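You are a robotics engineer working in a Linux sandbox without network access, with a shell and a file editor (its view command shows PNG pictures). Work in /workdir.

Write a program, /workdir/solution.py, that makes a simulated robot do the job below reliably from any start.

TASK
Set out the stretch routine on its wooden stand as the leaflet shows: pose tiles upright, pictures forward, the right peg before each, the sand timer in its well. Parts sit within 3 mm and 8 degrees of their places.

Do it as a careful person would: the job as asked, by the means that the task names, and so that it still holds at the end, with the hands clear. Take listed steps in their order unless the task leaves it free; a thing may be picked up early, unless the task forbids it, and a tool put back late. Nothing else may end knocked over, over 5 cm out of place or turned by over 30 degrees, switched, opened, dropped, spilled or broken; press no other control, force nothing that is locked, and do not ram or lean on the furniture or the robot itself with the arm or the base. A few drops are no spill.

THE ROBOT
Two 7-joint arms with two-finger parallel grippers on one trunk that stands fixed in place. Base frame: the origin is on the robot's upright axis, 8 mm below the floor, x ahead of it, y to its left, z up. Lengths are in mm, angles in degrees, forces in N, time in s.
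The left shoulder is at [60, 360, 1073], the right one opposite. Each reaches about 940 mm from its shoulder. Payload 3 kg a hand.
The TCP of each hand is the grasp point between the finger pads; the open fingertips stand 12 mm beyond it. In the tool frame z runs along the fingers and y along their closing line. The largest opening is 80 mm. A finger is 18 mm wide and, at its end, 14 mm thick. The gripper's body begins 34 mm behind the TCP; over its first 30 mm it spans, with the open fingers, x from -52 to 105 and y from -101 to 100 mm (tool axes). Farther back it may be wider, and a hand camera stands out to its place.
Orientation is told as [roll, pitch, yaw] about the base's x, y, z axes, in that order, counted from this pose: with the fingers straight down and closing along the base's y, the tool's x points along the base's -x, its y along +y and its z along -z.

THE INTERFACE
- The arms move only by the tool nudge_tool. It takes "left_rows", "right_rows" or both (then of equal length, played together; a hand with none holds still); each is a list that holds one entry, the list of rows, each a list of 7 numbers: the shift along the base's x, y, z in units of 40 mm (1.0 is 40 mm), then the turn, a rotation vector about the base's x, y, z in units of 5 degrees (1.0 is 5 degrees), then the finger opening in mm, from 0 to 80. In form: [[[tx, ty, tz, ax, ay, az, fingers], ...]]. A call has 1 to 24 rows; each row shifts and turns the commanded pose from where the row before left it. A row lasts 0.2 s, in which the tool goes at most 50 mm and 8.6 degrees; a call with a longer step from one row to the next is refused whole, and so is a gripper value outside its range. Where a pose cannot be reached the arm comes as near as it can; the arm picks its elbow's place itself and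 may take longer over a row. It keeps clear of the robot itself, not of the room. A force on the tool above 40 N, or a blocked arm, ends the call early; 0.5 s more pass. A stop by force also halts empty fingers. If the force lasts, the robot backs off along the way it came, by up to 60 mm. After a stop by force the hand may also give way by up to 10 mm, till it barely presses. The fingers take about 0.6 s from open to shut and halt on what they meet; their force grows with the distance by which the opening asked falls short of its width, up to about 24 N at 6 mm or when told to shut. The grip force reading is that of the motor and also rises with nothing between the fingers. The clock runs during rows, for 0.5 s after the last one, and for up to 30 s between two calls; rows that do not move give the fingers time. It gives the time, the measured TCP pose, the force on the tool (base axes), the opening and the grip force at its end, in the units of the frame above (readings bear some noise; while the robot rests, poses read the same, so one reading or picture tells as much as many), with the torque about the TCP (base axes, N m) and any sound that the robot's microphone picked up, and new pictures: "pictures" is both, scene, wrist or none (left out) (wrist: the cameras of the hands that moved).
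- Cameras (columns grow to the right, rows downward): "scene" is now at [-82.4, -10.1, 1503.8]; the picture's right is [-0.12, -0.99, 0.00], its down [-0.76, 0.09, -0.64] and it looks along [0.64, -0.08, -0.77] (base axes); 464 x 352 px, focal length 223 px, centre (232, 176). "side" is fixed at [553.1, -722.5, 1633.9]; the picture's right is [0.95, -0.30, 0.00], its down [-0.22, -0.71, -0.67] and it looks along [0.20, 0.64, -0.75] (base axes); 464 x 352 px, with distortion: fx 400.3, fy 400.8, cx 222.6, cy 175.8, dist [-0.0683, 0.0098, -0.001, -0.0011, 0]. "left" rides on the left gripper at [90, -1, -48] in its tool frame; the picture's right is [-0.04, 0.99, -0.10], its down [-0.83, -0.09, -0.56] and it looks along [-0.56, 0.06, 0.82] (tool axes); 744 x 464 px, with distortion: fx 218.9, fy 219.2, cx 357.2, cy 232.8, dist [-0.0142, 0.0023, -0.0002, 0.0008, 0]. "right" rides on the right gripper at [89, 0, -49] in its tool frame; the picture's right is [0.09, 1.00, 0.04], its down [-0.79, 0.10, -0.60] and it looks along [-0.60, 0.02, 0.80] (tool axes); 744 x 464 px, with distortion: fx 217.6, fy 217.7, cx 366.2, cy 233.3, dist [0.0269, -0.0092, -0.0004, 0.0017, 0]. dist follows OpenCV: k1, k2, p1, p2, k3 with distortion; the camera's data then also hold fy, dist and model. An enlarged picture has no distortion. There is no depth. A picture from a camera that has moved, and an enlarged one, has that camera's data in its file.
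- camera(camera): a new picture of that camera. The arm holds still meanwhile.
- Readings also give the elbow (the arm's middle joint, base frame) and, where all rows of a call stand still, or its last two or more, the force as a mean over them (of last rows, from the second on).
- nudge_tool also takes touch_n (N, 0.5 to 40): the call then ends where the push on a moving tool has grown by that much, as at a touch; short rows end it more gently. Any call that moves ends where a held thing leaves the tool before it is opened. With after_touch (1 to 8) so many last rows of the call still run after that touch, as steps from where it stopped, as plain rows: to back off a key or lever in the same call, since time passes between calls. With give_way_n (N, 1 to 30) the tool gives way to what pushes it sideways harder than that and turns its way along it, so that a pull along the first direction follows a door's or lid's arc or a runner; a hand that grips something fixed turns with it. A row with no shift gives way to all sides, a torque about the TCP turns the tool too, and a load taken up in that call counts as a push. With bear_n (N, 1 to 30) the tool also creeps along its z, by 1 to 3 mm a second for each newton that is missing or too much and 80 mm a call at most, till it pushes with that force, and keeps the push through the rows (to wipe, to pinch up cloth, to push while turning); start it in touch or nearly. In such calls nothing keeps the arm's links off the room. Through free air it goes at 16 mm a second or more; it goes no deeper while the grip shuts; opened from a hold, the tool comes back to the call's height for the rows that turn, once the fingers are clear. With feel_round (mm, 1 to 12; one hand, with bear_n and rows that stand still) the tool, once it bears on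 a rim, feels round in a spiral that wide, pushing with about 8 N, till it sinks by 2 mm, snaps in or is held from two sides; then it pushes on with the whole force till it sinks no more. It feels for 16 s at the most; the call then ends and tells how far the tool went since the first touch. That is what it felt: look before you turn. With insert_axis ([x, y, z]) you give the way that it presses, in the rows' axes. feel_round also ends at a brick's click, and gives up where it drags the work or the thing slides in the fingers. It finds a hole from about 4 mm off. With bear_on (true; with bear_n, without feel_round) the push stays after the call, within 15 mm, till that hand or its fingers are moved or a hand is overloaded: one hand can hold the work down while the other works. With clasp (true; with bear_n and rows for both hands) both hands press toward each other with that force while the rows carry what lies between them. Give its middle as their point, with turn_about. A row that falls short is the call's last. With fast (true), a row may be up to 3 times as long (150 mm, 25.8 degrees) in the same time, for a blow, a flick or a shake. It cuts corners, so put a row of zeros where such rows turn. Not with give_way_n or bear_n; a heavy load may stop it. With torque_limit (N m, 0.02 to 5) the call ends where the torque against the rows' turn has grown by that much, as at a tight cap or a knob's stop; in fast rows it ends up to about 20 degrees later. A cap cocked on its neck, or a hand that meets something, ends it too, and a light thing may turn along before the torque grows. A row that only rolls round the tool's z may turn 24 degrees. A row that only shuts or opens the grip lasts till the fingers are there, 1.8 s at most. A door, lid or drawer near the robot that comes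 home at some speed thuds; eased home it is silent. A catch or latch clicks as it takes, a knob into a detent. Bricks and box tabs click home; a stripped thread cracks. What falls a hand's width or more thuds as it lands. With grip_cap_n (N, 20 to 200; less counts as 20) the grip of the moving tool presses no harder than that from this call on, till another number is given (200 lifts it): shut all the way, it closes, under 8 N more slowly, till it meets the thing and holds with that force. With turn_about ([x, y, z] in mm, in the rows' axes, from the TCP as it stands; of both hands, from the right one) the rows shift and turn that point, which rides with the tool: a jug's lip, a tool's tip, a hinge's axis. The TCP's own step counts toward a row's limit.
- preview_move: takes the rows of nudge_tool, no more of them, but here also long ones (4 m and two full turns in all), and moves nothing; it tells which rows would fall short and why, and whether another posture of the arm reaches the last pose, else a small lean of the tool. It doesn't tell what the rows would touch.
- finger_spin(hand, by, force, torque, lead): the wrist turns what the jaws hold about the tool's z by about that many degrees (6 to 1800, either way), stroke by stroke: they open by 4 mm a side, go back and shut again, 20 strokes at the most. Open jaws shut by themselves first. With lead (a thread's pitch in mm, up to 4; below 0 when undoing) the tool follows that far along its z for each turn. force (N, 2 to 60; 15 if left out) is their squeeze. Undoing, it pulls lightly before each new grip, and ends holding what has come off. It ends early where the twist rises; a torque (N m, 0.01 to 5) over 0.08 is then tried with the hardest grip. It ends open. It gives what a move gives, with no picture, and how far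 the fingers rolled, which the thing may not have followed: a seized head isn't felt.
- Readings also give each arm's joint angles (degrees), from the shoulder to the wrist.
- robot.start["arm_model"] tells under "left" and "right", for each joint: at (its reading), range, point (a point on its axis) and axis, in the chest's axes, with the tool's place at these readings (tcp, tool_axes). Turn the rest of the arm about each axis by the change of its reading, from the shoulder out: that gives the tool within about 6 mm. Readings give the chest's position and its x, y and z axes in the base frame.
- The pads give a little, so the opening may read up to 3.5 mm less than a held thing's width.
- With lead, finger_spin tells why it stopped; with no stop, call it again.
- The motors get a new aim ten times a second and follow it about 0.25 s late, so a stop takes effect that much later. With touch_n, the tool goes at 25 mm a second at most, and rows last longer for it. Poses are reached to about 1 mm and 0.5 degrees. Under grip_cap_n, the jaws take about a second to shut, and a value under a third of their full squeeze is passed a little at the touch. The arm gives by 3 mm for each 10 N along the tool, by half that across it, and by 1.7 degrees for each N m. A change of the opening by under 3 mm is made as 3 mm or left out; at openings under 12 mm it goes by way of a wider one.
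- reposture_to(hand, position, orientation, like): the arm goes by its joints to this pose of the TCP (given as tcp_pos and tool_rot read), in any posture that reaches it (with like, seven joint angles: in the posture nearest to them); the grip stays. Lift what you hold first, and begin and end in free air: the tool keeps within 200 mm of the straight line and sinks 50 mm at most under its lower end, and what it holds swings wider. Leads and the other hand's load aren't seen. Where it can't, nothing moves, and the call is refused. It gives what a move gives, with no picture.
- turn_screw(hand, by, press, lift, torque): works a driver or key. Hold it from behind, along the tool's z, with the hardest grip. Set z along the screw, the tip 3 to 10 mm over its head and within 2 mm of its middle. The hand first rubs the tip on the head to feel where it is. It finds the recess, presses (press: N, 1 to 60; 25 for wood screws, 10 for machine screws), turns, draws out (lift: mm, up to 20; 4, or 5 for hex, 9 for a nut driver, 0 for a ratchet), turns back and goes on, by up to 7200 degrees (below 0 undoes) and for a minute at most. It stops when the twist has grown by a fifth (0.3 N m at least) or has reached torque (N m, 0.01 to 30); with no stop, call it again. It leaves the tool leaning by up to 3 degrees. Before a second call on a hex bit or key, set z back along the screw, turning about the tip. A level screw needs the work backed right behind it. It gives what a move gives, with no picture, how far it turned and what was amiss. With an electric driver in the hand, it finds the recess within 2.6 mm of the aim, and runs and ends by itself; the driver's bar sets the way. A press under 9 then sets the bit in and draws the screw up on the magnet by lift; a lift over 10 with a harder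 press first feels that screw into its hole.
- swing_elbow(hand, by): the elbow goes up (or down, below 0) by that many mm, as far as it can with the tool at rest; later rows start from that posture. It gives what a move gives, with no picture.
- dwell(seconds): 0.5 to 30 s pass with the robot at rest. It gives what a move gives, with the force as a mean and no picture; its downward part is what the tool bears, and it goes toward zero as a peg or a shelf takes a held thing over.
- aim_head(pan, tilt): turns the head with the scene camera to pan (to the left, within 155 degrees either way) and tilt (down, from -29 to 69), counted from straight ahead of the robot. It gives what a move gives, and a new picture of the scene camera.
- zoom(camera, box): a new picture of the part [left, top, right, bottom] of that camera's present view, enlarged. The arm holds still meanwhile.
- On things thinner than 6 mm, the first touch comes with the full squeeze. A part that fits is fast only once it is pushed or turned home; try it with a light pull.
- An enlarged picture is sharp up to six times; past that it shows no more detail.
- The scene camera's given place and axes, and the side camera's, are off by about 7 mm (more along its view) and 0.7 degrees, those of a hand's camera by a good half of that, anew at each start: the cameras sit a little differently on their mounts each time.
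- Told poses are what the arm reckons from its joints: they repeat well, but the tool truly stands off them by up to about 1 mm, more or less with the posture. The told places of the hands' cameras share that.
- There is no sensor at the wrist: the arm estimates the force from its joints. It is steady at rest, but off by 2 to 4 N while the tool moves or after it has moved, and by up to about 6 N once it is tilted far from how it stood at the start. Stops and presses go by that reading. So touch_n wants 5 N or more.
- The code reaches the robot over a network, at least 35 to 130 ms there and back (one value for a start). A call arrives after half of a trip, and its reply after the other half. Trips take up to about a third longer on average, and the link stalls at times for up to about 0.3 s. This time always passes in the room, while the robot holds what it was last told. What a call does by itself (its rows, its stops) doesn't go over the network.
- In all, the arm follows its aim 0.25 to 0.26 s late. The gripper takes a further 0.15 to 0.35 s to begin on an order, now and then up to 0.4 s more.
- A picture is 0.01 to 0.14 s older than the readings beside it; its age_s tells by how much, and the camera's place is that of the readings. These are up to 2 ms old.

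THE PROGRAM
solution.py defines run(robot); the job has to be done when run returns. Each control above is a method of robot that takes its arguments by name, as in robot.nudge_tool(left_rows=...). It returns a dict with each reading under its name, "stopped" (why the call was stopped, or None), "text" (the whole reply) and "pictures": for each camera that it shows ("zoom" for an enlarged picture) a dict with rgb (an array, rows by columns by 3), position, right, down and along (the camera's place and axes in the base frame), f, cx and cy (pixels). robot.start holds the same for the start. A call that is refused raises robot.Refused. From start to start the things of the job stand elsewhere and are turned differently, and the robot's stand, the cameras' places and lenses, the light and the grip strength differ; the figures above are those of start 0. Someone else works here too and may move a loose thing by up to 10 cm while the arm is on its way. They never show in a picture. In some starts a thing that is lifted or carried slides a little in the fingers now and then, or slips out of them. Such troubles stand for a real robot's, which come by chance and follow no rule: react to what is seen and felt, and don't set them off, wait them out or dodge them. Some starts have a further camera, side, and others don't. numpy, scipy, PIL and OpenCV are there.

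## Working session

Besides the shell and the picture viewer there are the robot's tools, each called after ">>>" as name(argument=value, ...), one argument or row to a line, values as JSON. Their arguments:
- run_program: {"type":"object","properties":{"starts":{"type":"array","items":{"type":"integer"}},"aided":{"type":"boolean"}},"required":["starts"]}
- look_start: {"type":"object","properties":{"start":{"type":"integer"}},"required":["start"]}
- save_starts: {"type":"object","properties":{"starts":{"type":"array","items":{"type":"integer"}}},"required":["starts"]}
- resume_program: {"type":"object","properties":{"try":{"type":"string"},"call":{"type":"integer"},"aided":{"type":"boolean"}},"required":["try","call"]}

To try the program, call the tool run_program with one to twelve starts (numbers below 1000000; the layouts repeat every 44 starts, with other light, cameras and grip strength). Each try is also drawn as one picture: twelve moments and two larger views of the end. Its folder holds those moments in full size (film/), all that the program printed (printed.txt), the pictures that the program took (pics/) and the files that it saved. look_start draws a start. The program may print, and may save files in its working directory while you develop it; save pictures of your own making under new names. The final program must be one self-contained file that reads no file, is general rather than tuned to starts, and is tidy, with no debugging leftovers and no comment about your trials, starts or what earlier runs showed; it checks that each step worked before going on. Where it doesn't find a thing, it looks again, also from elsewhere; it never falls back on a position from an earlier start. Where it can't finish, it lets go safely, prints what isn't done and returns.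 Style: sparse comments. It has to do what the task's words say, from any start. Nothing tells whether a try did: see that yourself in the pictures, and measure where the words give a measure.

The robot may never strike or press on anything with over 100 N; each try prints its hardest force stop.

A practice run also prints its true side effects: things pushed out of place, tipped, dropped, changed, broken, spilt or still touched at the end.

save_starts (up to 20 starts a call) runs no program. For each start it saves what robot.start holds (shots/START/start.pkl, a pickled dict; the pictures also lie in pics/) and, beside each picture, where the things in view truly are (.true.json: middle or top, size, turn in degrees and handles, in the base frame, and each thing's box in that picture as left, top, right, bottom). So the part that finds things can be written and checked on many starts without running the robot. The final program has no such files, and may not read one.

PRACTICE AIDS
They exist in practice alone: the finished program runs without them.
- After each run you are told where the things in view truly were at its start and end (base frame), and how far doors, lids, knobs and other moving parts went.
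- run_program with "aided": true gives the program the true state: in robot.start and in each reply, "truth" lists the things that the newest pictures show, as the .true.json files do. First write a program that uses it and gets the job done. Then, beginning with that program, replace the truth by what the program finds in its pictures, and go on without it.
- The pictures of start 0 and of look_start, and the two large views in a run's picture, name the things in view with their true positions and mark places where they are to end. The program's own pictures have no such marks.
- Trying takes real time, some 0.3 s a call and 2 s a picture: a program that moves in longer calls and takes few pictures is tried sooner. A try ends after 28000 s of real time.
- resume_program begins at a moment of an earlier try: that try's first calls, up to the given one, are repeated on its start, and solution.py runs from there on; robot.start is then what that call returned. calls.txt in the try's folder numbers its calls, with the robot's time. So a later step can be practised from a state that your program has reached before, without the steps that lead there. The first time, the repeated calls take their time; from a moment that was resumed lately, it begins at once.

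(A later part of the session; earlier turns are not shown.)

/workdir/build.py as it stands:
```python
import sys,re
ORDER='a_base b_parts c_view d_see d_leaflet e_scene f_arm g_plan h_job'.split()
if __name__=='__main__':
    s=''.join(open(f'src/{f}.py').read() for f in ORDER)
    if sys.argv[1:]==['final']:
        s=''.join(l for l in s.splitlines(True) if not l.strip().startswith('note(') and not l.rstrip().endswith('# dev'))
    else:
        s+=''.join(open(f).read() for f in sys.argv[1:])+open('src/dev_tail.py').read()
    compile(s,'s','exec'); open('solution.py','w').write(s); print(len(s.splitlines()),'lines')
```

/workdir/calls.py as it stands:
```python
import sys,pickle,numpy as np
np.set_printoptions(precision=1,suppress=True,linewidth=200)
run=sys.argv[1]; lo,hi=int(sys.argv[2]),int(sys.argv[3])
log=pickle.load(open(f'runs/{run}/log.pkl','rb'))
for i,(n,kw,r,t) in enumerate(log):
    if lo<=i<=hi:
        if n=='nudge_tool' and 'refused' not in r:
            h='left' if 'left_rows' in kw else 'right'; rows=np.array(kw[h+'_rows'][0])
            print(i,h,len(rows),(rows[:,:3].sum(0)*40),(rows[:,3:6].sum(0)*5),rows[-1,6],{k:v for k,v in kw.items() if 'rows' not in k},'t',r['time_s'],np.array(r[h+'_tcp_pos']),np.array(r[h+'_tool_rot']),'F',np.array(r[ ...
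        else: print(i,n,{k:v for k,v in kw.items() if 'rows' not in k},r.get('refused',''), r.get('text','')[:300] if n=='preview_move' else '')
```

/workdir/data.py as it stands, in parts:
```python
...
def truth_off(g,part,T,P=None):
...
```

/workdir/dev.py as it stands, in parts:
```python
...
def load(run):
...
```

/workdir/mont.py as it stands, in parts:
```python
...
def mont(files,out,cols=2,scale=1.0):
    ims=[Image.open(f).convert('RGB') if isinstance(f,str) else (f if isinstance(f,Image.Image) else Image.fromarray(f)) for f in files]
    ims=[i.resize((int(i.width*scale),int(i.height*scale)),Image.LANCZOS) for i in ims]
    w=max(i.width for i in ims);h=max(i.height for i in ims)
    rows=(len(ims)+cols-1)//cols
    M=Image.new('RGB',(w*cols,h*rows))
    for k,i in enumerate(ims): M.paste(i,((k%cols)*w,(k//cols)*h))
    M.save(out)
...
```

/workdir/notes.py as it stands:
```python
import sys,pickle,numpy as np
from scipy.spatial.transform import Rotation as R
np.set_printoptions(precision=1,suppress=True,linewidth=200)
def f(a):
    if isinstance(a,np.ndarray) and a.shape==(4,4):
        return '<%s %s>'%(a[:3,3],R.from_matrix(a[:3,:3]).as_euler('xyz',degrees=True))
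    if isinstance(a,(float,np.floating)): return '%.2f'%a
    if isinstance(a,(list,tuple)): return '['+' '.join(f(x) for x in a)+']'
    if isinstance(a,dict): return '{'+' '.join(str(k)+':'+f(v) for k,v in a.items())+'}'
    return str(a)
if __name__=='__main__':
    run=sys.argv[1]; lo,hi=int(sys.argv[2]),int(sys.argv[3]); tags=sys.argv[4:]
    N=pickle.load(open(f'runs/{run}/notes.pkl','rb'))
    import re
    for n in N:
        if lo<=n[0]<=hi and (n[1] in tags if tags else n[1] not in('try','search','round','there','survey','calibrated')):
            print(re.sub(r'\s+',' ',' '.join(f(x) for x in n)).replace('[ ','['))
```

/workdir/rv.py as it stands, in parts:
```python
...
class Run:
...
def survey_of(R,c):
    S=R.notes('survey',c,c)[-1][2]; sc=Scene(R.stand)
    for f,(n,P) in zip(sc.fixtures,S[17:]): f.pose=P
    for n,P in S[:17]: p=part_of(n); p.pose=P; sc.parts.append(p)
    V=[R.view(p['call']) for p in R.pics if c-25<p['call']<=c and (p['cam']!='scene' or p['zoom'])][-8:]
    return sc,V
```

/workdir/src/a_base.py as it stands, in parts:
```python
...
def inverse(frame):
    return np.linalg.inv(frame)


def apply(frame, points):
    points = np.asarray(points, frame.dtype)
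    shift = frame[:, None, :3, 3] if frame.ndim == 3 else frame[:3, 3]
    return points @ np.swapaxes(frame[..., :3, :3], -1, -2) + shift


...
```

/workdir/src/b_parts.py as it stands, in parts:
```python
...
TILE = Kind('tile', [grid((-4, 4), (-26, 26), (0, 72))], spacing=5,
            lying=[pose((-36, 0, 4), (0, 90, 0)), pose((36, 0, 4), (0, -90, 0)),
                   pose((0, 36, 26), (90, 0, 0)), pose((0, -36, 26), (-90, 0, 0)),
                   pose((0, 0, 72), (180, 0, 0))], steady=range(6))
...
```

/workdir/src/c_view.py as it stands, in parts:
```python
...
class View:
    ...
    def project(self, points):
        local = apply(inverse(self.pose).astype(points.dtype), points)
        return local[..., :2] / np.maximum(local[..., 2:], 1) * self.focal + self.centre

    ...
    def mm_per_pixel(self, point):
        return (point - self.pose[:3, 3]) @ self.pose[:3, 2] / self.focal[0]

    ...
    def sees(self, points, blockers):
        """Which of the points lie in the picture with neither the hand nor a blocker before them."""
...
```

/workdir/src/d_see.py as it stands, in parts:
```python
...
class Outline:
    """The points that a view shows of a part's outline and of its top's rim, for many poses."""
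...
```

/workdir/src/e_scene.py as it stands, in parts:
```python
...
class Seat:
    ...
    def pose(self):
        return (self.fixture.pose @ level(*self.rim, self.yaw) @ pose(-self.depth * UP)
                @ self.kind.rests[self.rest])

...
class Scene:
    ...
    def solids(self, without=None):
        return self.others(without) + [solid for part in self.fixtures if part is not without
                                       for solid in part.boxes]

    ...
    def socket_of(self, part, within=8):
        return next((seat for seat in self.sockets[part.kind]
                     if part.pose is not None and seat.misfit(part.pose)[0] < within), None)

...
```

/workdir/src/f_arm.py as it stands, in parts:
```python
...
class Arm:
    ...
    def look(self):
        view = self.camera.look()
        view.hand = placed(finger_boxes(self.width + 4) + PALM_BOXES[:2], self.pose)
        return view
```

```bash
cd /workdir && export OMP_NUM_THREADS=1 && python summ.py 016_start{48,62,57} | cut -c1-330
```

```text
== 016_start48
114 yellow tile c1.8 l w52 l20 ->stand g(0,52.2) (drop) FAIL !128 the yellow tile has slipped out of the fingers [survey 147 missing []]
147 orange tile c5.7 l w8 l0 ->rack g(-1,8.1) (drop) FAIL !160 the orange tile has slipped out of the fingers [survey 179 missing []]
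179 yellow tile c12.3 l w52 l20 ->rack g(0,44.4) !187 the fingers did not get hold of the yellow tile [survey 208 missing []]
208 yellow tile c14.7 l w52 l15 ->mat g(-1,51.1) ERR@217[ 0.7 -0.8 -2.5] ERR@221[-0.6 -0.6 -2.1] ERR@224[-0.5 -1.4 -2.7] 1 ok
228 yellow tile c8.2 r w52 l15 ->stand g(0,51.1) (drop) FAIL !244 the yellow tile has slipped out of the fingers [survey 264 missing []]
349 green tile c3.8 r w52 l20 ->stand g(-0,52.2) ERR@359[ 1.3 -0.3 -2. ] ERR@367[-0.3  0.  -2.3] 11 -2 -2 ok
394 teal tile c1.0 l w52 l20 ->stand g(0,52.2) ERR@403[-1.4 -1.  -1.7] ERR@409[-0.7 -1.5 -2. ] -1 ok
503 white peg c1.1 l w14 l30 ->stand g(-0,12.9) (drop) FAIL !517 the white peg has slipped out of the fingers [survey 538 missing []]
== 016_start62
70 white sand timer c1.0 r w26 l30 ->stand g(-0,25.5) -0 ok g(1,52.0) slid -36 short 2.4 F[8.9 1.3 0.7] [survey 122 missing []]
208 green tile c2.6 l w52 l60 ->stand g(-0,51.2) SLIDE@220[-7.  0.  4.] ERR@220[ 0.2  0.9 -8.6] !REGRIP
223 green tile c2.9 l w52 l60 ->stand g(0,51.2) SLIDE@235[-9.  0.  5.] ERR@235[ 0.9  1.  -5.4] ERR@238[ 0.6  1.3 -6. ] -2 -6 ok
244 teal tile c1.0 l w52 l20 ->stand g(1,52.0) (drop) FAIL !256 the teal tile has slipped out of the fingers [survey 275 missing []]
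316 orange tile c7.1 r w52 l48 ->stand g(-0,51.2) (drop) FAIL !330 the orange tile has slipped out of the fingers [survey 348 missing []]
348 grey tile c2.5 r w52 l30 ->stand g(-0,51.2) (drop) FAIL !360 the grey tile has slipped out of the fingers [survey 383 missing []]
383 grey tile c13.5 r w72 l10 ->rack g(0,71.5) (drop) FAIL !395 the grey tile has slipped out of the fingers [survey 412 missing []]
432 grey tile c7.6 r w52 l30 ->rack g(-0,51.0) FAIL -1 ok !455 the right arm did not get there: out of reach [survey 474 missing []]
658 grey tile c14.0 l w52 l70 ->rack UNREACH
681 grey tile c22.4 l w8 l20 ->rack !685 the grey tile does not seem to be where it was [survey 705 missing []]
705 !DRAG grey tile c2.7 l by [ -9. -49.] pressed 6.4 F[-1.  1.  1.] dragged 33.5 F[0. 1. 1.] [survey 731 missing []]
752 grey tile c15.5 r w52 l50 ->rack g(-0,51.0) SLIDE@765[-13.   0.  15.] -2 -6 ok
773 grey tile c9.3 r w52 l0 ->rack g(1,51.0) SLIDE@789[0. 0. 8.] FAIL !790 the grey tile has slipped out of the fingers [survey 810 missing []]
894 !DRAG red peg c6.3 r by [-69. -58.] pressed 6.2 F[2. 0. 2.] dragged 1.3 F[ 3. -0.  2.] [survey 926 missing []]
926 !DRAG red peg c7.0 l by [-9. 49.] pressed 5.7 F[ 0. -0. -1.] dragged 1.4 F[ 1.  0. -2.] [survey 954 missing []]
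954 !DRAG red peg c8.3 r by [ -4. -25.] pressed 6.5 F[1. 0. 2.] dragged -0.1 F[2. 0. 2.] [survey 985 missing []]
985 !DRAG red peg c7.2 r by [-16.  89.] pressed 6.1 F[ 0. -2.  4.] dragged 0.5 F[-1. -1.  3.] [survey 1012 missing []]
== 016_start57
54 purple tile c1.6 l w52 l20 ->stand g(-0,52.0) ERR@64[-0.8 -0.3 -2.2] (drop) FAIL !67 the purple tile has slipped out of the fingers [survey 87 missing []]
87 purple tile c2.1 l w52 l20 ->stand g(1,52.0) ERR@97[-1.4 -0.4 -2.2] ERR@100[-0.8  0.1 -2.3] ERR@103[-1.1  0.3 -2.3] -1 -1 ok g(0,52.0) slid -20 short 2.4 F[ 9.6  1.  -0.2] [survey 138 missing []]
138 pink tile c1.0 l w52 l20 ->stand g(-0,52.0) (drop) FAIL !150 the pink tile has slipped out of the fingers [survey 170 missing []]
190 orange tile c3.3 l w52 l30 ->rack g(0,52.0) FAIL !201 the orange tile has slipped out of the fingers [survey 220 missing []]
220 orange tile c9.1 r w52 l6 ->stand g(0,51.0) !STUCK !231 the orange tile could not be lifted safely [survey 252 missing []]
252 orange tile c9.9 r w52 l6 ->rack g(0,50.7) !STUCK !263 the orange tile could not be lifted safely [survey 283 missing []]
283 orange tile c15.5 r w52 l9 ->stand g(-0,51.3) 4 FAIL 3 FAIL 3 FAIL !319 the orange tile does not go into its seat [survey 343 missing ['green tile']] [survey 362 missing []]
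362 !DRAG orange tile c1.3 r by [-69.  58.] pressed 7.2 F[-1.  0.  0.] dragged 1.1 F[2. 1. 1.] [survey 390 missing []]
390 orange tile c10.5 r w52 l10 ->rack g(-0,51.0) FAIL FAIL 10 PECK10 PECK9 PECK10 PECK10 PECK9 PECK9 FAIL !434 the orange tile does not go into its seat [survey 457 missing []]
457 orange tile c14.6 l w52 l0 ->mat g(-0,51.0) FAIL (drop) FAIL !478 the orange tile has slipped out of the fingers [survey 500 missing []]
500 !DRAG orange tile c1.4 l by [ 4. 25.] pressed 7.4 F[ 2. -1.  0.] dragged 1.7 F[-3. -3.  5.] [survey 527 missing []]
547 orange tile c4.1 r w52 l10 ->rack g(-0,52.0) (drop) FAIL !563 the orange tile has slipped out of the fingers [survey 583 missing []]
627 yellow tile c3.4 l w52 l10 ->rack g(1,52.0) ERR@639[-1.4 -0.6 -1.8] ERR@642[-1.5  0.  -2. ] -1 ok
667 green tile c2.3 r w52 l38 ->stand g(-0,51.3) !STUCK !681 the green tile could not be lifted safely [survey 699 missing []]
741 blue tile c8.8 r w52 l9 ->stand !745 the blue tile does not seem to be where it was [survey 765 missing []]
974 black peg c1.2 l w14 l38 ->stand g(0,12.9) ERR@994[ 0.5  0.1 -2.2] -1 ok
1073 red peg c4.6 l w14 l25 ->strip g(-0,12.6) ERR@1086[ 1.1  0.5 -2. ] ERR@1092[ 1.   0.7 -2.2] ERR@1096[ 0.8  0.9 -2.1] -1 ok
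1123 white sand timer c1.0 r w26 l30 ->stand g(-0,25.8) -0 ok g(-0,51.0) slid 18 short 3.3 F[-6.6  0.5  2.2] [survey 1171 missing []] g(0,51.0) slid -18 short 2.7 F[ 6.4  3.  -1.7] [survey 1203 missing []]
1203 blue tile c11.5 l w52 l70 ->rack g(-0,51.0) FAIL !1216 the blue tile has slipped out of the fingers [survey 1235 missing []]
1235 blue tile c4.6 l w52 l30 ->stand g(0,51.0) ERR@1248[ 0.5  0.9 -3.7] ERR@1252[ 0.9 -0.1 -3.6] -2 -3 ok g(-1,51.3) slid 19 short 3.0 F[-7.3  0.3 -0.4] [survey 1287 missing []] [survey 1307 missing []]
```

```bash
cd /workdir && export OMP_NUM_THREADS=1 && cat > look.py <<'E'
import sys
from rv import *
# look.py RUN:SURVEYCALL:NAME ... -> best views of part with fit
ims=[]
for a in sys.argv[1:]:
    run,call,name=a.split(':'); R=Run(run); sc,V=survey_of(R,int(call)); T=[t for v in V[::-1] for t in v.pic['reply'].get('truth') or []]
    for p in sc.parts:
        if str(p)==name and p.pose is not None and (not sc.socket_of(p,2.5) or p.kind is TILE):
            L=inverse(sc.mat.pose)@p.pose; off,t=truth_off(globals(),p,T); h=apply(p.pose,p.kind.heart)
            print(a,'kit',apply(L,p.kind.heart).round(),'X',h[0].round(),'up',L[2,:3].round(2),'axis',L[:3,2].round(2),'err',None if off is None else off.round(1),t and t['tilt'])
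            W=sorted(V,key=lambda v:-v.sees(apply(p.pose,p.kind.corners),sc.solids(p)).mean()+.1*v.mm_per_pixel(h))[:4]
            for v in W:
                k=400/(200/v.mm_per_pixel(h)); m=v.project(h); A=np.array([[k,0,200-k*m[0]],[0,k,150-k*m[1]]])
                im=cv2.warpAffine((v.rgb/v.camera.grey*105).clip(0,255).astype(np.uint8),A,(400,300),flags=cv2.INTER_CUBIC)
                for q in Outline(p,p.pose[None],v,sc.solids(p)).pixels: cv2.circle(im,tuple(int(x) for x in ((q*k+A[:,2])*8).round()),7,(0,255,0),-1,cv2.LINE_AA,3)
                ims.append(im)
mont(ims,'tmp/a.png',4)
E
python look.py '016_start48:179:orange tile' '016_start62:348:orange tile' '016_start62:810:red peg' '016_start62:1012:red peg' '016_start57:220:orange tile'; python calls.py 016_start62 440 456 | cut -c1-250
```

```text
016_start48:179:orange tile kit [ 94. 349.  28.] X 813.0 up [ 0.  0. -1.] axis [-0.  0. -1.] err [-0.2 -0.3  1.2] 180
016_start62:348:orange tile kit [  85. -350.   28.] X 945.0 up [-0.  0.  1.] axis [-0.  0.  1.] err None None
016_start62:810:red peg kit [ -51. -164.    7.] X 790.0 up [-1. -0.  0.] axis [ 0.6 -0.8  0. ] err None None
016_start62:1012:red peg kit [ -52. -162.    7.] X 788.0 up [-0.79 -0.61  0.06] axis [ 0.73 -0.68  0.06] err None None
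016_start57:220:orange tile kit [ -65. -253.   25.] X 740.0 up [ 0.92 -0.02  0.4 ] axis [0.92 0.   0.4 ] err [ 0.3 -0.2 -2. ] 68
440 camera {'camera': 'right'}  
441 right 8 [ 0.  0. 22.] [-0.  0. -0.] 44.0 {'touch_n': 9} t 829.6 [ 778.3 -187.3  861.3] [ -0.2 -30.    5. ] F [ 1.3 -0.3 -0.4] w 51.0  
442 camera {'camera': 'right'}  
443 right 24 [ -8.7 131.4  77.7] [-35.3 -13.8  51.9] 44.0 {} t 835.2 [768.9 -55.7 938.4] [-37.2 -17.4  74.2] F [-0.5  0.3  1.3] w 51.0  
444 right 24 [ -2.  -14.4 -31.3] [-87.3 -28.5  74.9] 44.0 {} t 840.6 [765.6 -70.  907.2] [  -0.2   59.9 -174.1] F [2.  2.4 1.2] w 51.0  
445 right 5 [ -20.9 -121.6    0. ] [ 0.  0. -0.] 44.0 {} t 842.1 [ 752.8 -147.5  907.5] [  -0.3   59.9 -174.2] F [0.4 0.1 1.6] w 51.0  
446 right 6 [ 0.  0. 22.] [-0.  0.  0.] 44.0 {} t 843.9 [ 752.6 -147.4  930.2] [  -0.2   59.9 -174.1] F [2.3 1.  0.3] w 51.0  
447 right 24 [ 53.4 288.3  -6.5] [-0.1 -0.2  0.8] 44.0 {} t 849.7 [806.4 140.7 923.8] [   0.9   60.1 -172.2] F [-0.6  2.2  0.8] w 51.0  
448 camera {'camera': 'right'}  
449 right 4 [ -0.1  -0.6 -16.2] [ 0.1  0.  -0. ] 44.0 {} t 851.4 [806.2 140.1 907.2] [  -0.1   60.1 -173.2] F [0.7 0.6 2.3] w 51.0  
450 right 7 [ -0.   0. -18.] [-0.  0.  0.] 44.0 {'touch_n': 8} t 853.4 [806.3 139.8 889.4] [  -0.1   60.1 -173.1] F [2.3 0.7 2.4] w 51.0  
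451 camera {'camera': 'right'}  
452 right 4 [0.  0.4 0.2] [-0. -0. -0.] 44.0 {} t 855.0 [806.5 140.8 889.3] [  -0.2   60.1 -173.1] F [1.7 0.4 2.2] w 51.0  
453 right 9 [ -0.1  -0.1 -24.3] [-0.  -0.  -0.1] 44.0 {'touch_n': 12} t 857.4 [806.9 140.6 866.2] [   0.    60.2 -173. ] F [ 0.6 -0.3  2.9] w 51.0  
454 right 2 [0.  0.  1.2] [-0.  0.  0.] 58.0 {} t 858.9 [806.9 140.6 866.2] [   0.    60.2 -173. ] F [ 0.4 -0.2  1.6] w 58.0  
455 right 6 [ 0.  0. 30.] [ 0. -0.  0.] 58.0 {} t 860.7 [806.6 140.5 896.2] [   0.    60.2 -173. ] F [1.3 0.7 1.1] w 58.0  
456 right 13 [  77.8 -219.    64.4] [-3.5 29.9 -0.7] 58.0 {} t 863.9 [884.  -78.6 961. ] [   0.    29.9 -173.6] F [-0.1  0.8  1.3] w 58.0  
```

View /workdir/tmp/a.png

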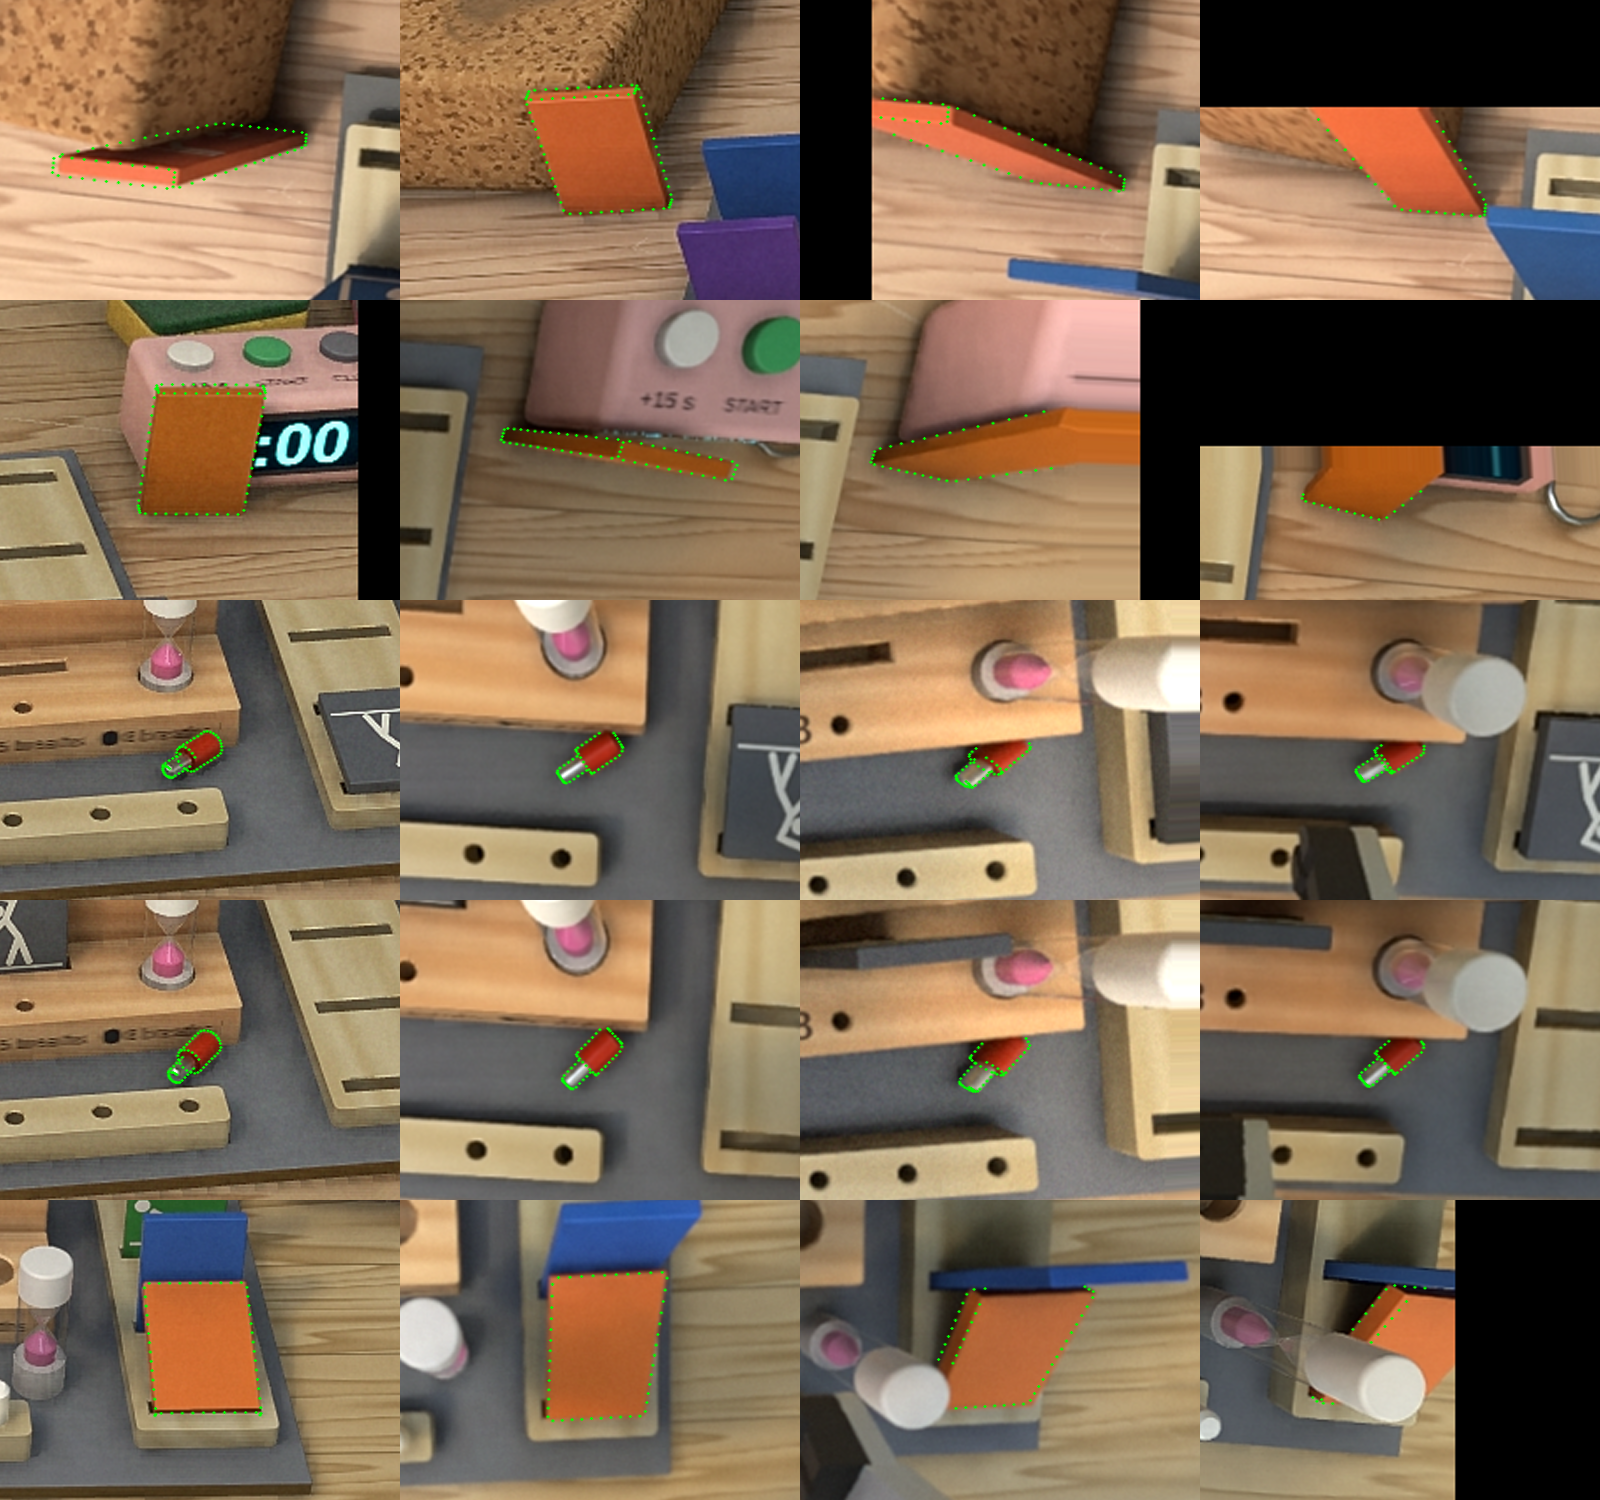

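```bash
cd /workdir && export OMP_NUM_THREADS=1 && python tmp/t21.py 016_start48 'left twist' | head; python calls.py 016_start48 154 163 | cut -c1-200;  python tmp/t21.py 016_start62 'left twist' | head; python calls.py 016_start62 325 333 | cut -c1-200; cat tmp/t21.py; grep -n -i "force" runs/016_start62/calls.txt | head -5
```

```text
0 0.0 left twist pose tile [823. 367. 846.] 96.0 0
156 293.8 left twist pose tile [823. 367. 869.] 96.0 0
158 294.7 left twist pose tile [823. 367. 879.] 96.0 0
159 295.9 left twist pose tile [813. 461. 841.] -84.0 179
160 297.2 left twist pose tile [813. 464. 834.] -84.0 180
154 left 2 [0. 0. 0.] [ 0. -0.  0.] 0.0 {} t 291.5 [822.8 367.  864.7] [ -0.1  -0.3 -84.1] F [-0.1  0.8 -0.4] w 8.1  
155 camera {'camera': 'left'}  
156 left 8 [ 0.  0. 22.] [ 0. -0.  0.] 0.0 {'touch_n': 9} t 293.8 [822.6 367.1 886.8] [ -0.1  -0.3 -84.1] F [ 0.9  1.1 -1.7] w 8.1  
157 camera {'camera': 'left'}  
158 left 1 [ 0.   0.  11.2] [-0.  0. -0.] 0.0 {} t 294.7 [822.2 367.  897.2] [ -0.1  -0.3 -84.1] F [-0.1  0.7 -0.8] w 8.1  
159 left 3 [ 0.   0.  67.3] [ 0. -0.  0.] 16.0 {} t 295.9 [822.6 367.1 965.8] [ -0.1  -0.3 -84.1] F [ 1.   1.1 -1.7] w 15.9  
160 left 2 [0. 0. 0.] [ 0. -0.  0.] 0.0 {} t 297.2 [822.5 367.  965.5] [ -0.1  -0.3 -84.1] F [ 0.3  0.9 -1.7] w 0.0  
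161 left 18 [  27.7 -109.6   -8.5] [ 26.  -27.6 -86. ] 0.0 {} t 301.4 [850.9 257.9 957.1] [   0.4   29.8 -173.9] F [ 0.1  0.4 -1.8] w 0.0  
162 camera {'camera': 'left'}  
163 left 7 [-141.4  -94.9    0. ] [ 0.1 -0.  -0. ] 0.0 {} t 303.4 [709.2 162.5 957.8] [   0.5   29.8 -173.9] F [-0.3  0.4 -1.5] w 0.0  
0 0.0 left twist pose tile [ 943. -170.  849.] 96.0 0
326 584.0 left twist pose tile [ 943. -170.  872.] 96.0 0
328 585.0 left twist pose tile [ 943. -170.  885.] 96.0 0
329 586.2 left twist pose tile [ 948. -254.  843.] -91.0 165
325 camera {'camera': 'right'}  
326 right 8 [ 0.  -0.1 22. ] [-0. -0. -0.] 44.0 {'touch_n': 9} t 584.0 [ 941.  -169.9  902.5] [  -0.4   48.1 -173.9] F [0.2 0.8 0. ] w 51.2  
327 camera {'camera': 'right'}  
328 right 1 [ 0.   0.  13.6] [-0.  0.  0.] 44.0 {} t 585.0 [ 941.1 -170.5  915.7] [  -0.4   48.  -173.9] F [ 1.6  0.4 -0.2] w 51.2  
329 right 3 [ 0.   0.  81.5] [-0. -0. -0.] 60.0 {} t 586.2 [ 941.2 -169.8  997.1] [  -0.4   48.  -173.9] F [-0.3  1.2  0. ] w 60.2  
330 right 2 [0. 0. 0.] [-0. -0. -0.] 44.0 {} t 587.6 [ 941.3 -170.8  997.2] [  -0.4   48.1 -173.9] F [-0.5  1.4  0.4] w 44.2  
331 right 6 [-57.1  92.1 -37. ] [-1.9 17.9  0.2] 44.0 {} t 589.4 [883.5 -78.5 960.6] [  -0.1   29.7 -173.8] F [ 1.  -1.2  0. ] w 44.2  
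332 camera {'camera': 'right'}  
333 right 6 [-94.2  85.1   0. ] [-0.  -0.1 -0. ] 44.0 {} t 591.3 [789.9   7.  960.7] [  -0.3   29.9 -173.8] F [-0.4 -0.7  1.8] w 44.2  
import sys; sys.path.insert(0,'.')
from rv import *
R=Run(sys.argv[1]); last={}
for i,l in enumerate(R.log):
    for t in l[2].get('truth') or []:
        if t['name'].startswith(tuple(sys.argv[2:])):
            c=np.array(t['centre'])
            if t['name'] not in last or norm(c-last[t['name']])>2.5:
                print(i,l[2].get('time_s'),t['name'],c,t['yaw'],t['tilt']); last[t['name']]=c
```

```bash
cd /workdir && export OMP_NUM_THREADS=1 && python tmp/t21.py 016_start57 'left twist' | awk '$1>195 && $1<530' | cut -d' ' -f1,7- | tr '\n' ';'; echo; python calls.py 016_start57 365 372 | cut -c1-200;  python calls.py 016_start62 708 713 | cut -c1-200; python calls.py 016_start62 900 907 | cut -c1-200;  python notes.py 016_start62 894 960 drag seen; python - <<'E'
import pickle
L=pickle.load(open('/workdir/runs/016_start62/log.pkl','rb'))
for i,l in enumerate(L):
    s=l[2].get('stopped')
    if s and 'touch' not in s: print(i,s[:200])
print(L[445][2]['text'][:600])
E
```

```text
199 [ 712. -177.  862.] 91.0 0;201 [ 740. -176.  828.] 91.0 68;228 [ 744. -175.  831.] 91.0 69;229 [ 741. -176.  828.] 91.0 69;260 [ 748. -175.  831.] 91.0 70;261 [ 741. -176.  827.] 92.0 71;292 [ 762. -173.  833.] 92.0 74;294 [754. -66. 932.] 153.0 72;295 [827. -59. 911.] -90.0 93;296 [869. -70. 909.] -90.0 93;298 [868. -70. 882.] -90.0 93;299 [868. -70. 865.] -90.0 93;302 [868. -69. 862.] -90.0 93;303 [868. -70. 884.] -90.0 93;306 [868. -71. 881.] -90.0 92;307 [868. -70. 864.] -90.0 92;310 [868. -71. 861.] -90.0 92;311 [868. -70. 878.] -90.0 92;312 [868. -70. 886.] -90.0 92;314 [868. -70. 883.] -90.0 92;315 [868. -71. 864.]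 -90.0 92;318 [868. -70. 861.] -90.0 91;319 [868. -70. 883.] -90.0 91;320 [838. -29. 878.] -90.0 91;321 [838. -29. 862.] -89.0 98;322 [814. -25. 846.] -90.0 117;369 [806. -20. 844.] -89.0 114;399 [806. -20. 866.] -89.0 114;401 [746. -43. 925.] -88.0 179;402 [733. -93. 950.] -88.0 179;403 [733. -93. 973.] -88.0 179;404 [748.  37. 913.] -178.0 100;405 [748. 117. 854.] 91.0 89;408 [746. 117. 829.] 92.0 89;410 [747. 118. 850.] 91.0 84;411 [747.  37. 913.] -179.0 96;412 [ 723. -127.  950.] -88.0 174;413 [ 710. -176.  950.] -88.0 174;416 [ 711. -176.  873.] -89.0 174;417 [ 712. -175.  856.] -89.0 174;420 [ 712. -175.  850.] -89.0 174;421 [ 711. -175.  853.] -88.0 173;422 [ 711. -175.  850.] -88.0 173;423 [ 714. -176.  853.] -89.0 173;424 [ 714. -176.  850.] -89.0 172;425 [ 711. -176.  852.] -89.0 172;428 [ 712. -173.  854.] -88.0 171;429 [ 712. -174.  851.] -88.0 171;430 [ 709. -176.  853.] -89.0 171;432 [ 714. -175.  853.] -88.0 171;433 [ 714. -175.  850.] -88.0 170;434 [ 714. -175.  871.] -88.0 170;435 [779.  60. 882.] -88.0 169;436 [779.  60. 862.] -88.0 169;437 [780.  60. 830.] -90.0 90;467 [780.  61. 851.] -90.0 90;469 [750.  88. 870.] 0.0 90;470 [747. 117. 853.] 91.0 90;473 [748. 117. 830.] 91.0 89;475 [748. 117. 851.] 91.0 89;477 [749. 117. 820.] 92.0 66;507 [753. 137. 821.] 92.0 64;
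365 camera {'camera': 'right'}  
366 right 4 [-0.7 -1.3 -8.1] [0.  0.1 0. ] 0.0 {} t 739.1 [809.  -37.7 889.5] [   7.6   11.2 -177.5] F [2.7 0.2 1.6] w 0.0  
367 right 11 [  0.1  -3.2 -31.2] [-0.   0.1  0. ] 0.0 {'touch_n': 6} t 741.5 [808.8 -40.  865. ] [   7.6   11.2 -177.5] F [-1.   0.2  0.3] w 0.0 stopped in row 9 (right hand): the force on the tool ch
368 right 2 [ 0.  0. -2.] [ 0.  0. -0.] 0.0 {} t 742.5 [808.8 -39.8 865.1] [   7.8   11.  -177.4] F [-1.6 -0.9  2.6] w 0.0  
369 right 24 [-68.9  57.9   0. ] [-0.  0. -0.] 0.0 {'touch_n': 14} t 748.1 [740.2  16.7 862.6] [   7.9   11.  -177.4] F [1.8 0.5 1.3] w 0.0  
370 right 1 [0. 0. 0.] [-0.  0.  0.] 0.0 {'touch_n': 14} t 748.9 [740.3  16.6 862.6] [   7.9   10.9 -177.4] F [1.8 0.6 1.4] w 0.0  
371 right 5 [ 0.  0. 25.] [-0.  0. -0.] 0.0 {} t 750.5 [740.4  16.6 888.3] [   7.9   11.  -177.4] F [ 1.1  0.8 -1.6] w 0.0  
372 right 4 [-0.5  1.3 -0.3] [ 0.3 -0.2 -0. ] 0.0 {} t 751.9 [740.2  18.4 887.5] [   7.4   10.9 -177.5] F [ 0.1  0.3 -0.3] w 0.0  
708 left 4 [ 1.2 -0.6 -8.1] [ 0.  -0.  -2.3] 0.0 {} t 1260.8 [780.8 203.  903.5] [   3.3   -4.6 -123. ] F [0.4 0.9 1.4] w 0.0  
709 left 6 [  0.6  -0.3 -15. ] [-0. -0. -0.] 0.0 {'touch_n': 6} t 1262.3 [780.9 203.2 894.5] [   3.3   -4.7 -123. ] F [-0.6  1.2  1. ] w 0.0 stopped in row 5 (left hand): the force on the tool changed
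710 left 2 [ 0.  0. -2.] [ 0. -0.  0.] 0.0 {} t 1263.3 [781.3 203.3 894.4] [   3.4   -4.6 -123. ] F [-0.4  1.5  4.3] w 0.0  
711 left 15 [ -8.7 -49.2   0. ] [-0.  0. -0.] 0.0 {'touch_n': 14} t 1265.4 [781.  186.4 902.3] [   3.4   -4.2 -122.9] F [0.3 1.1 0.7] w 0.0 stopped in row 8 (left hand): the force on the tool changed 
712 left 5 [ 0.  0. 25.] [-0. -0.  0.] 0.0 {} t 1267.0 [780.9 187.6 927.4] [   3.5   -4.2 -122.9] F [ 1.7 -0.8 -1.5] w 0.0  
713 left 4 [ 0.1 -1.2 -0.1] [ 0.1  0.1 -0. ] 0.0 {} t 1268.4 [780.9 186.  927.3] [   3.5   -4.2 -122.9] F [ 1.6 -0.2 -1.3] w 0.0  
900 right 4 [-0.2  0.  -7.9] [ 0.   0.  -1.6] 0.0 {} t 1642.0 [779.8 -99.2 844.4] [ -2.3  36.9 -88.2] F [1.6 0.1 1.4] w 0.0  
901 right 5 [ -0.4  -0.  -10.8] [-0.  0.  0.] 0.0 {'touch_n': 6} t 1643.4 [779.5 -99.6 839.6] [ -2.3  36.8 -88.2] F [1.6 0.  1.5] w 0.0 stopped in row 4 (right hand): the force on the tool changed by 
902 right 2 [ 0.  0. -2.] [ 0.  0. -0.] 0.0 {} t 1644.4 [779.8 -99.1 839.6] [ -2.1  36.8 -88.2] F [ 0.5 -1.1  4.6] w 0.0  
903 right 24 [-68.9 -57.9   0. ] [-0.  0. -0.] 0.0 {'touch_n': 14} t 1649.8 [ 711.2 -156.3  837.6] [ -2.2  36.8 -88.2] F [ 2.9 -0.2  1.7] w 0.0  
904 right 1 [0. 0. 0.] [ 0.  0. -0.] 0.0 {'touch_n': 14} t 1650.5 [ 711.1 -156.1  837.3] [ -2.3  36.8 -88.2] F [ 2.9 -0.3  1.7] w 0.0  
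905 right 5 [ 0.  0. 25.] [-0.  0. -0.] 0.0 {} t 1652.1 [ 710.9 -156.1  862.5] [ -2.3  36.8 -88.2] F [ 1.7 -1.  -0.4] w 0.0  
906 right 4 [-0.3 -1.4  0.1] [-0.  0. -0.] 0.0 {} t 1653.5 [ 710.9 -157.   862.2] [ -2.3  36.8 -88.2] F [ 2.1 -0.7  0.3] w 0.0  
907 right 24 [82.5 37.5 55. ] [-25.3 -77.4 108.5] 0.0 {} t 1658.9 [ 794.6 -120.   917.4] [  7.2 -22.9  41.3] F [ 0.8 -0.7  1.6] w 0.0  
894 drag red peg 6.33 right <[778.9 -99.3 839.4] [-177.5 -36.9 93.4]> [-68.9 -57.9 0. ]
899 seen red peg <[774.6 -79.8 817.6] [-6.3 90. -54.9]>
926 drag red peg 6.97 left <[785.4 -112.8 839.9] [173.7 -39.1 15.8]> [-8.7 49.2 0. ]
930 seen red peg <[768.5 -83.8 817.6] [-1.8 90. -49.2]>
954 drag red peg 8.32 right <[781.7 -91.7 840.9] [-157.4 4.5 -12.1]> [-4.3 -24.6 0. ]
957 seen red peg <[769.7 -82.4 817.6] [-4.9 90. -49. ]>
161 stopped in row 3 (left hand): the force on the tool changed by as much as was asked; the commanded pose now lies on the row's line, as far along as the tool got
221 stopped in row 9 (left hand): the force on the tool changed by as much as was asked; the commanded pose now lies on the row's line, as far along as the tool got
241 stopped in row 5 (left hand): the force on the tool changed by as much as was asked; the commanded pose now lies on the row's line, as far along as the tool got
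709 stopped in row 5 (left hand): the force on the tool changed by as much as was asked; the commanded pose now lies on the row's line, as far along as the tool got
711 stopped in row 8 (left hand): the force on the tool changed by as much as was asked; the commanded pose now lies on the row's line, as far along as the tool got
771 stopped in row 4 (right hand): the force on the tool changed by as much as was asked; the commanded pose now lies on the row's line, as far along as the tool got
788 stopped in row 7 (right hand): the force on the tool passed its limit at 40 N (the readings are from after the stop); the commanded pose is now the measured one
831 stopped in row 3 (right hand): the force on the tool changed by as much as was asked; the commanded pose now lies on the row's line, as far along as the tool got
901 stopped in row 4 (right hand): the force on the tool changed by as much as was asked; the commanded pose now lies on the row's line, as far along as the tool got
932 stopped in row 5 (left hand): the force on the tool changed by as much as was asked; the commanded pose now lies on the row's line, as far along as the tool got
959 stopped in row 5 (right hand): the force on the tool changed by as much as was asked; the commanded pose now lies on the row's line, as far along as the tool got
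989 stopped in row 4 (right hand): the force on the tool changed by as much as was asked; the commanded pose now lies on the row's line, as far along as the tool got
time_s: 842.1
left_tcp_pos: [400.1, 500.4, 1099.7]
left_tool_rot: [0.0, 0.1, -90.2]
left_force: [0.4, 0.4, -2.0]
left_torque: [-0.04, -0.03, -0.11]
left_width: 58.0
left_finger_force: 0.1
left_joint angles: [5.0, -36.8, -24.0, 146.2, -15.2, 68.8, -99.1]
left_elbow: [-66.0, 404.9, 1371.2]
right_tcp_pos: [752.8, -147.5, 907.5]
right_tool_rot: [-0.3, 59.9, -174.2]
right_force: [0.4, 0.1, 1.6]
right_torque: [0.15, 0.32, 0.3]
right_width: 51.0
right_finger_force: 35.4
right_joint angles: [55.4, 51.8, -44.8, 114.8, -6.1, -32.6, -137.2]
right_elbow: [268.9, -159.1, 1222.0]
right hand out of reach, ap
```

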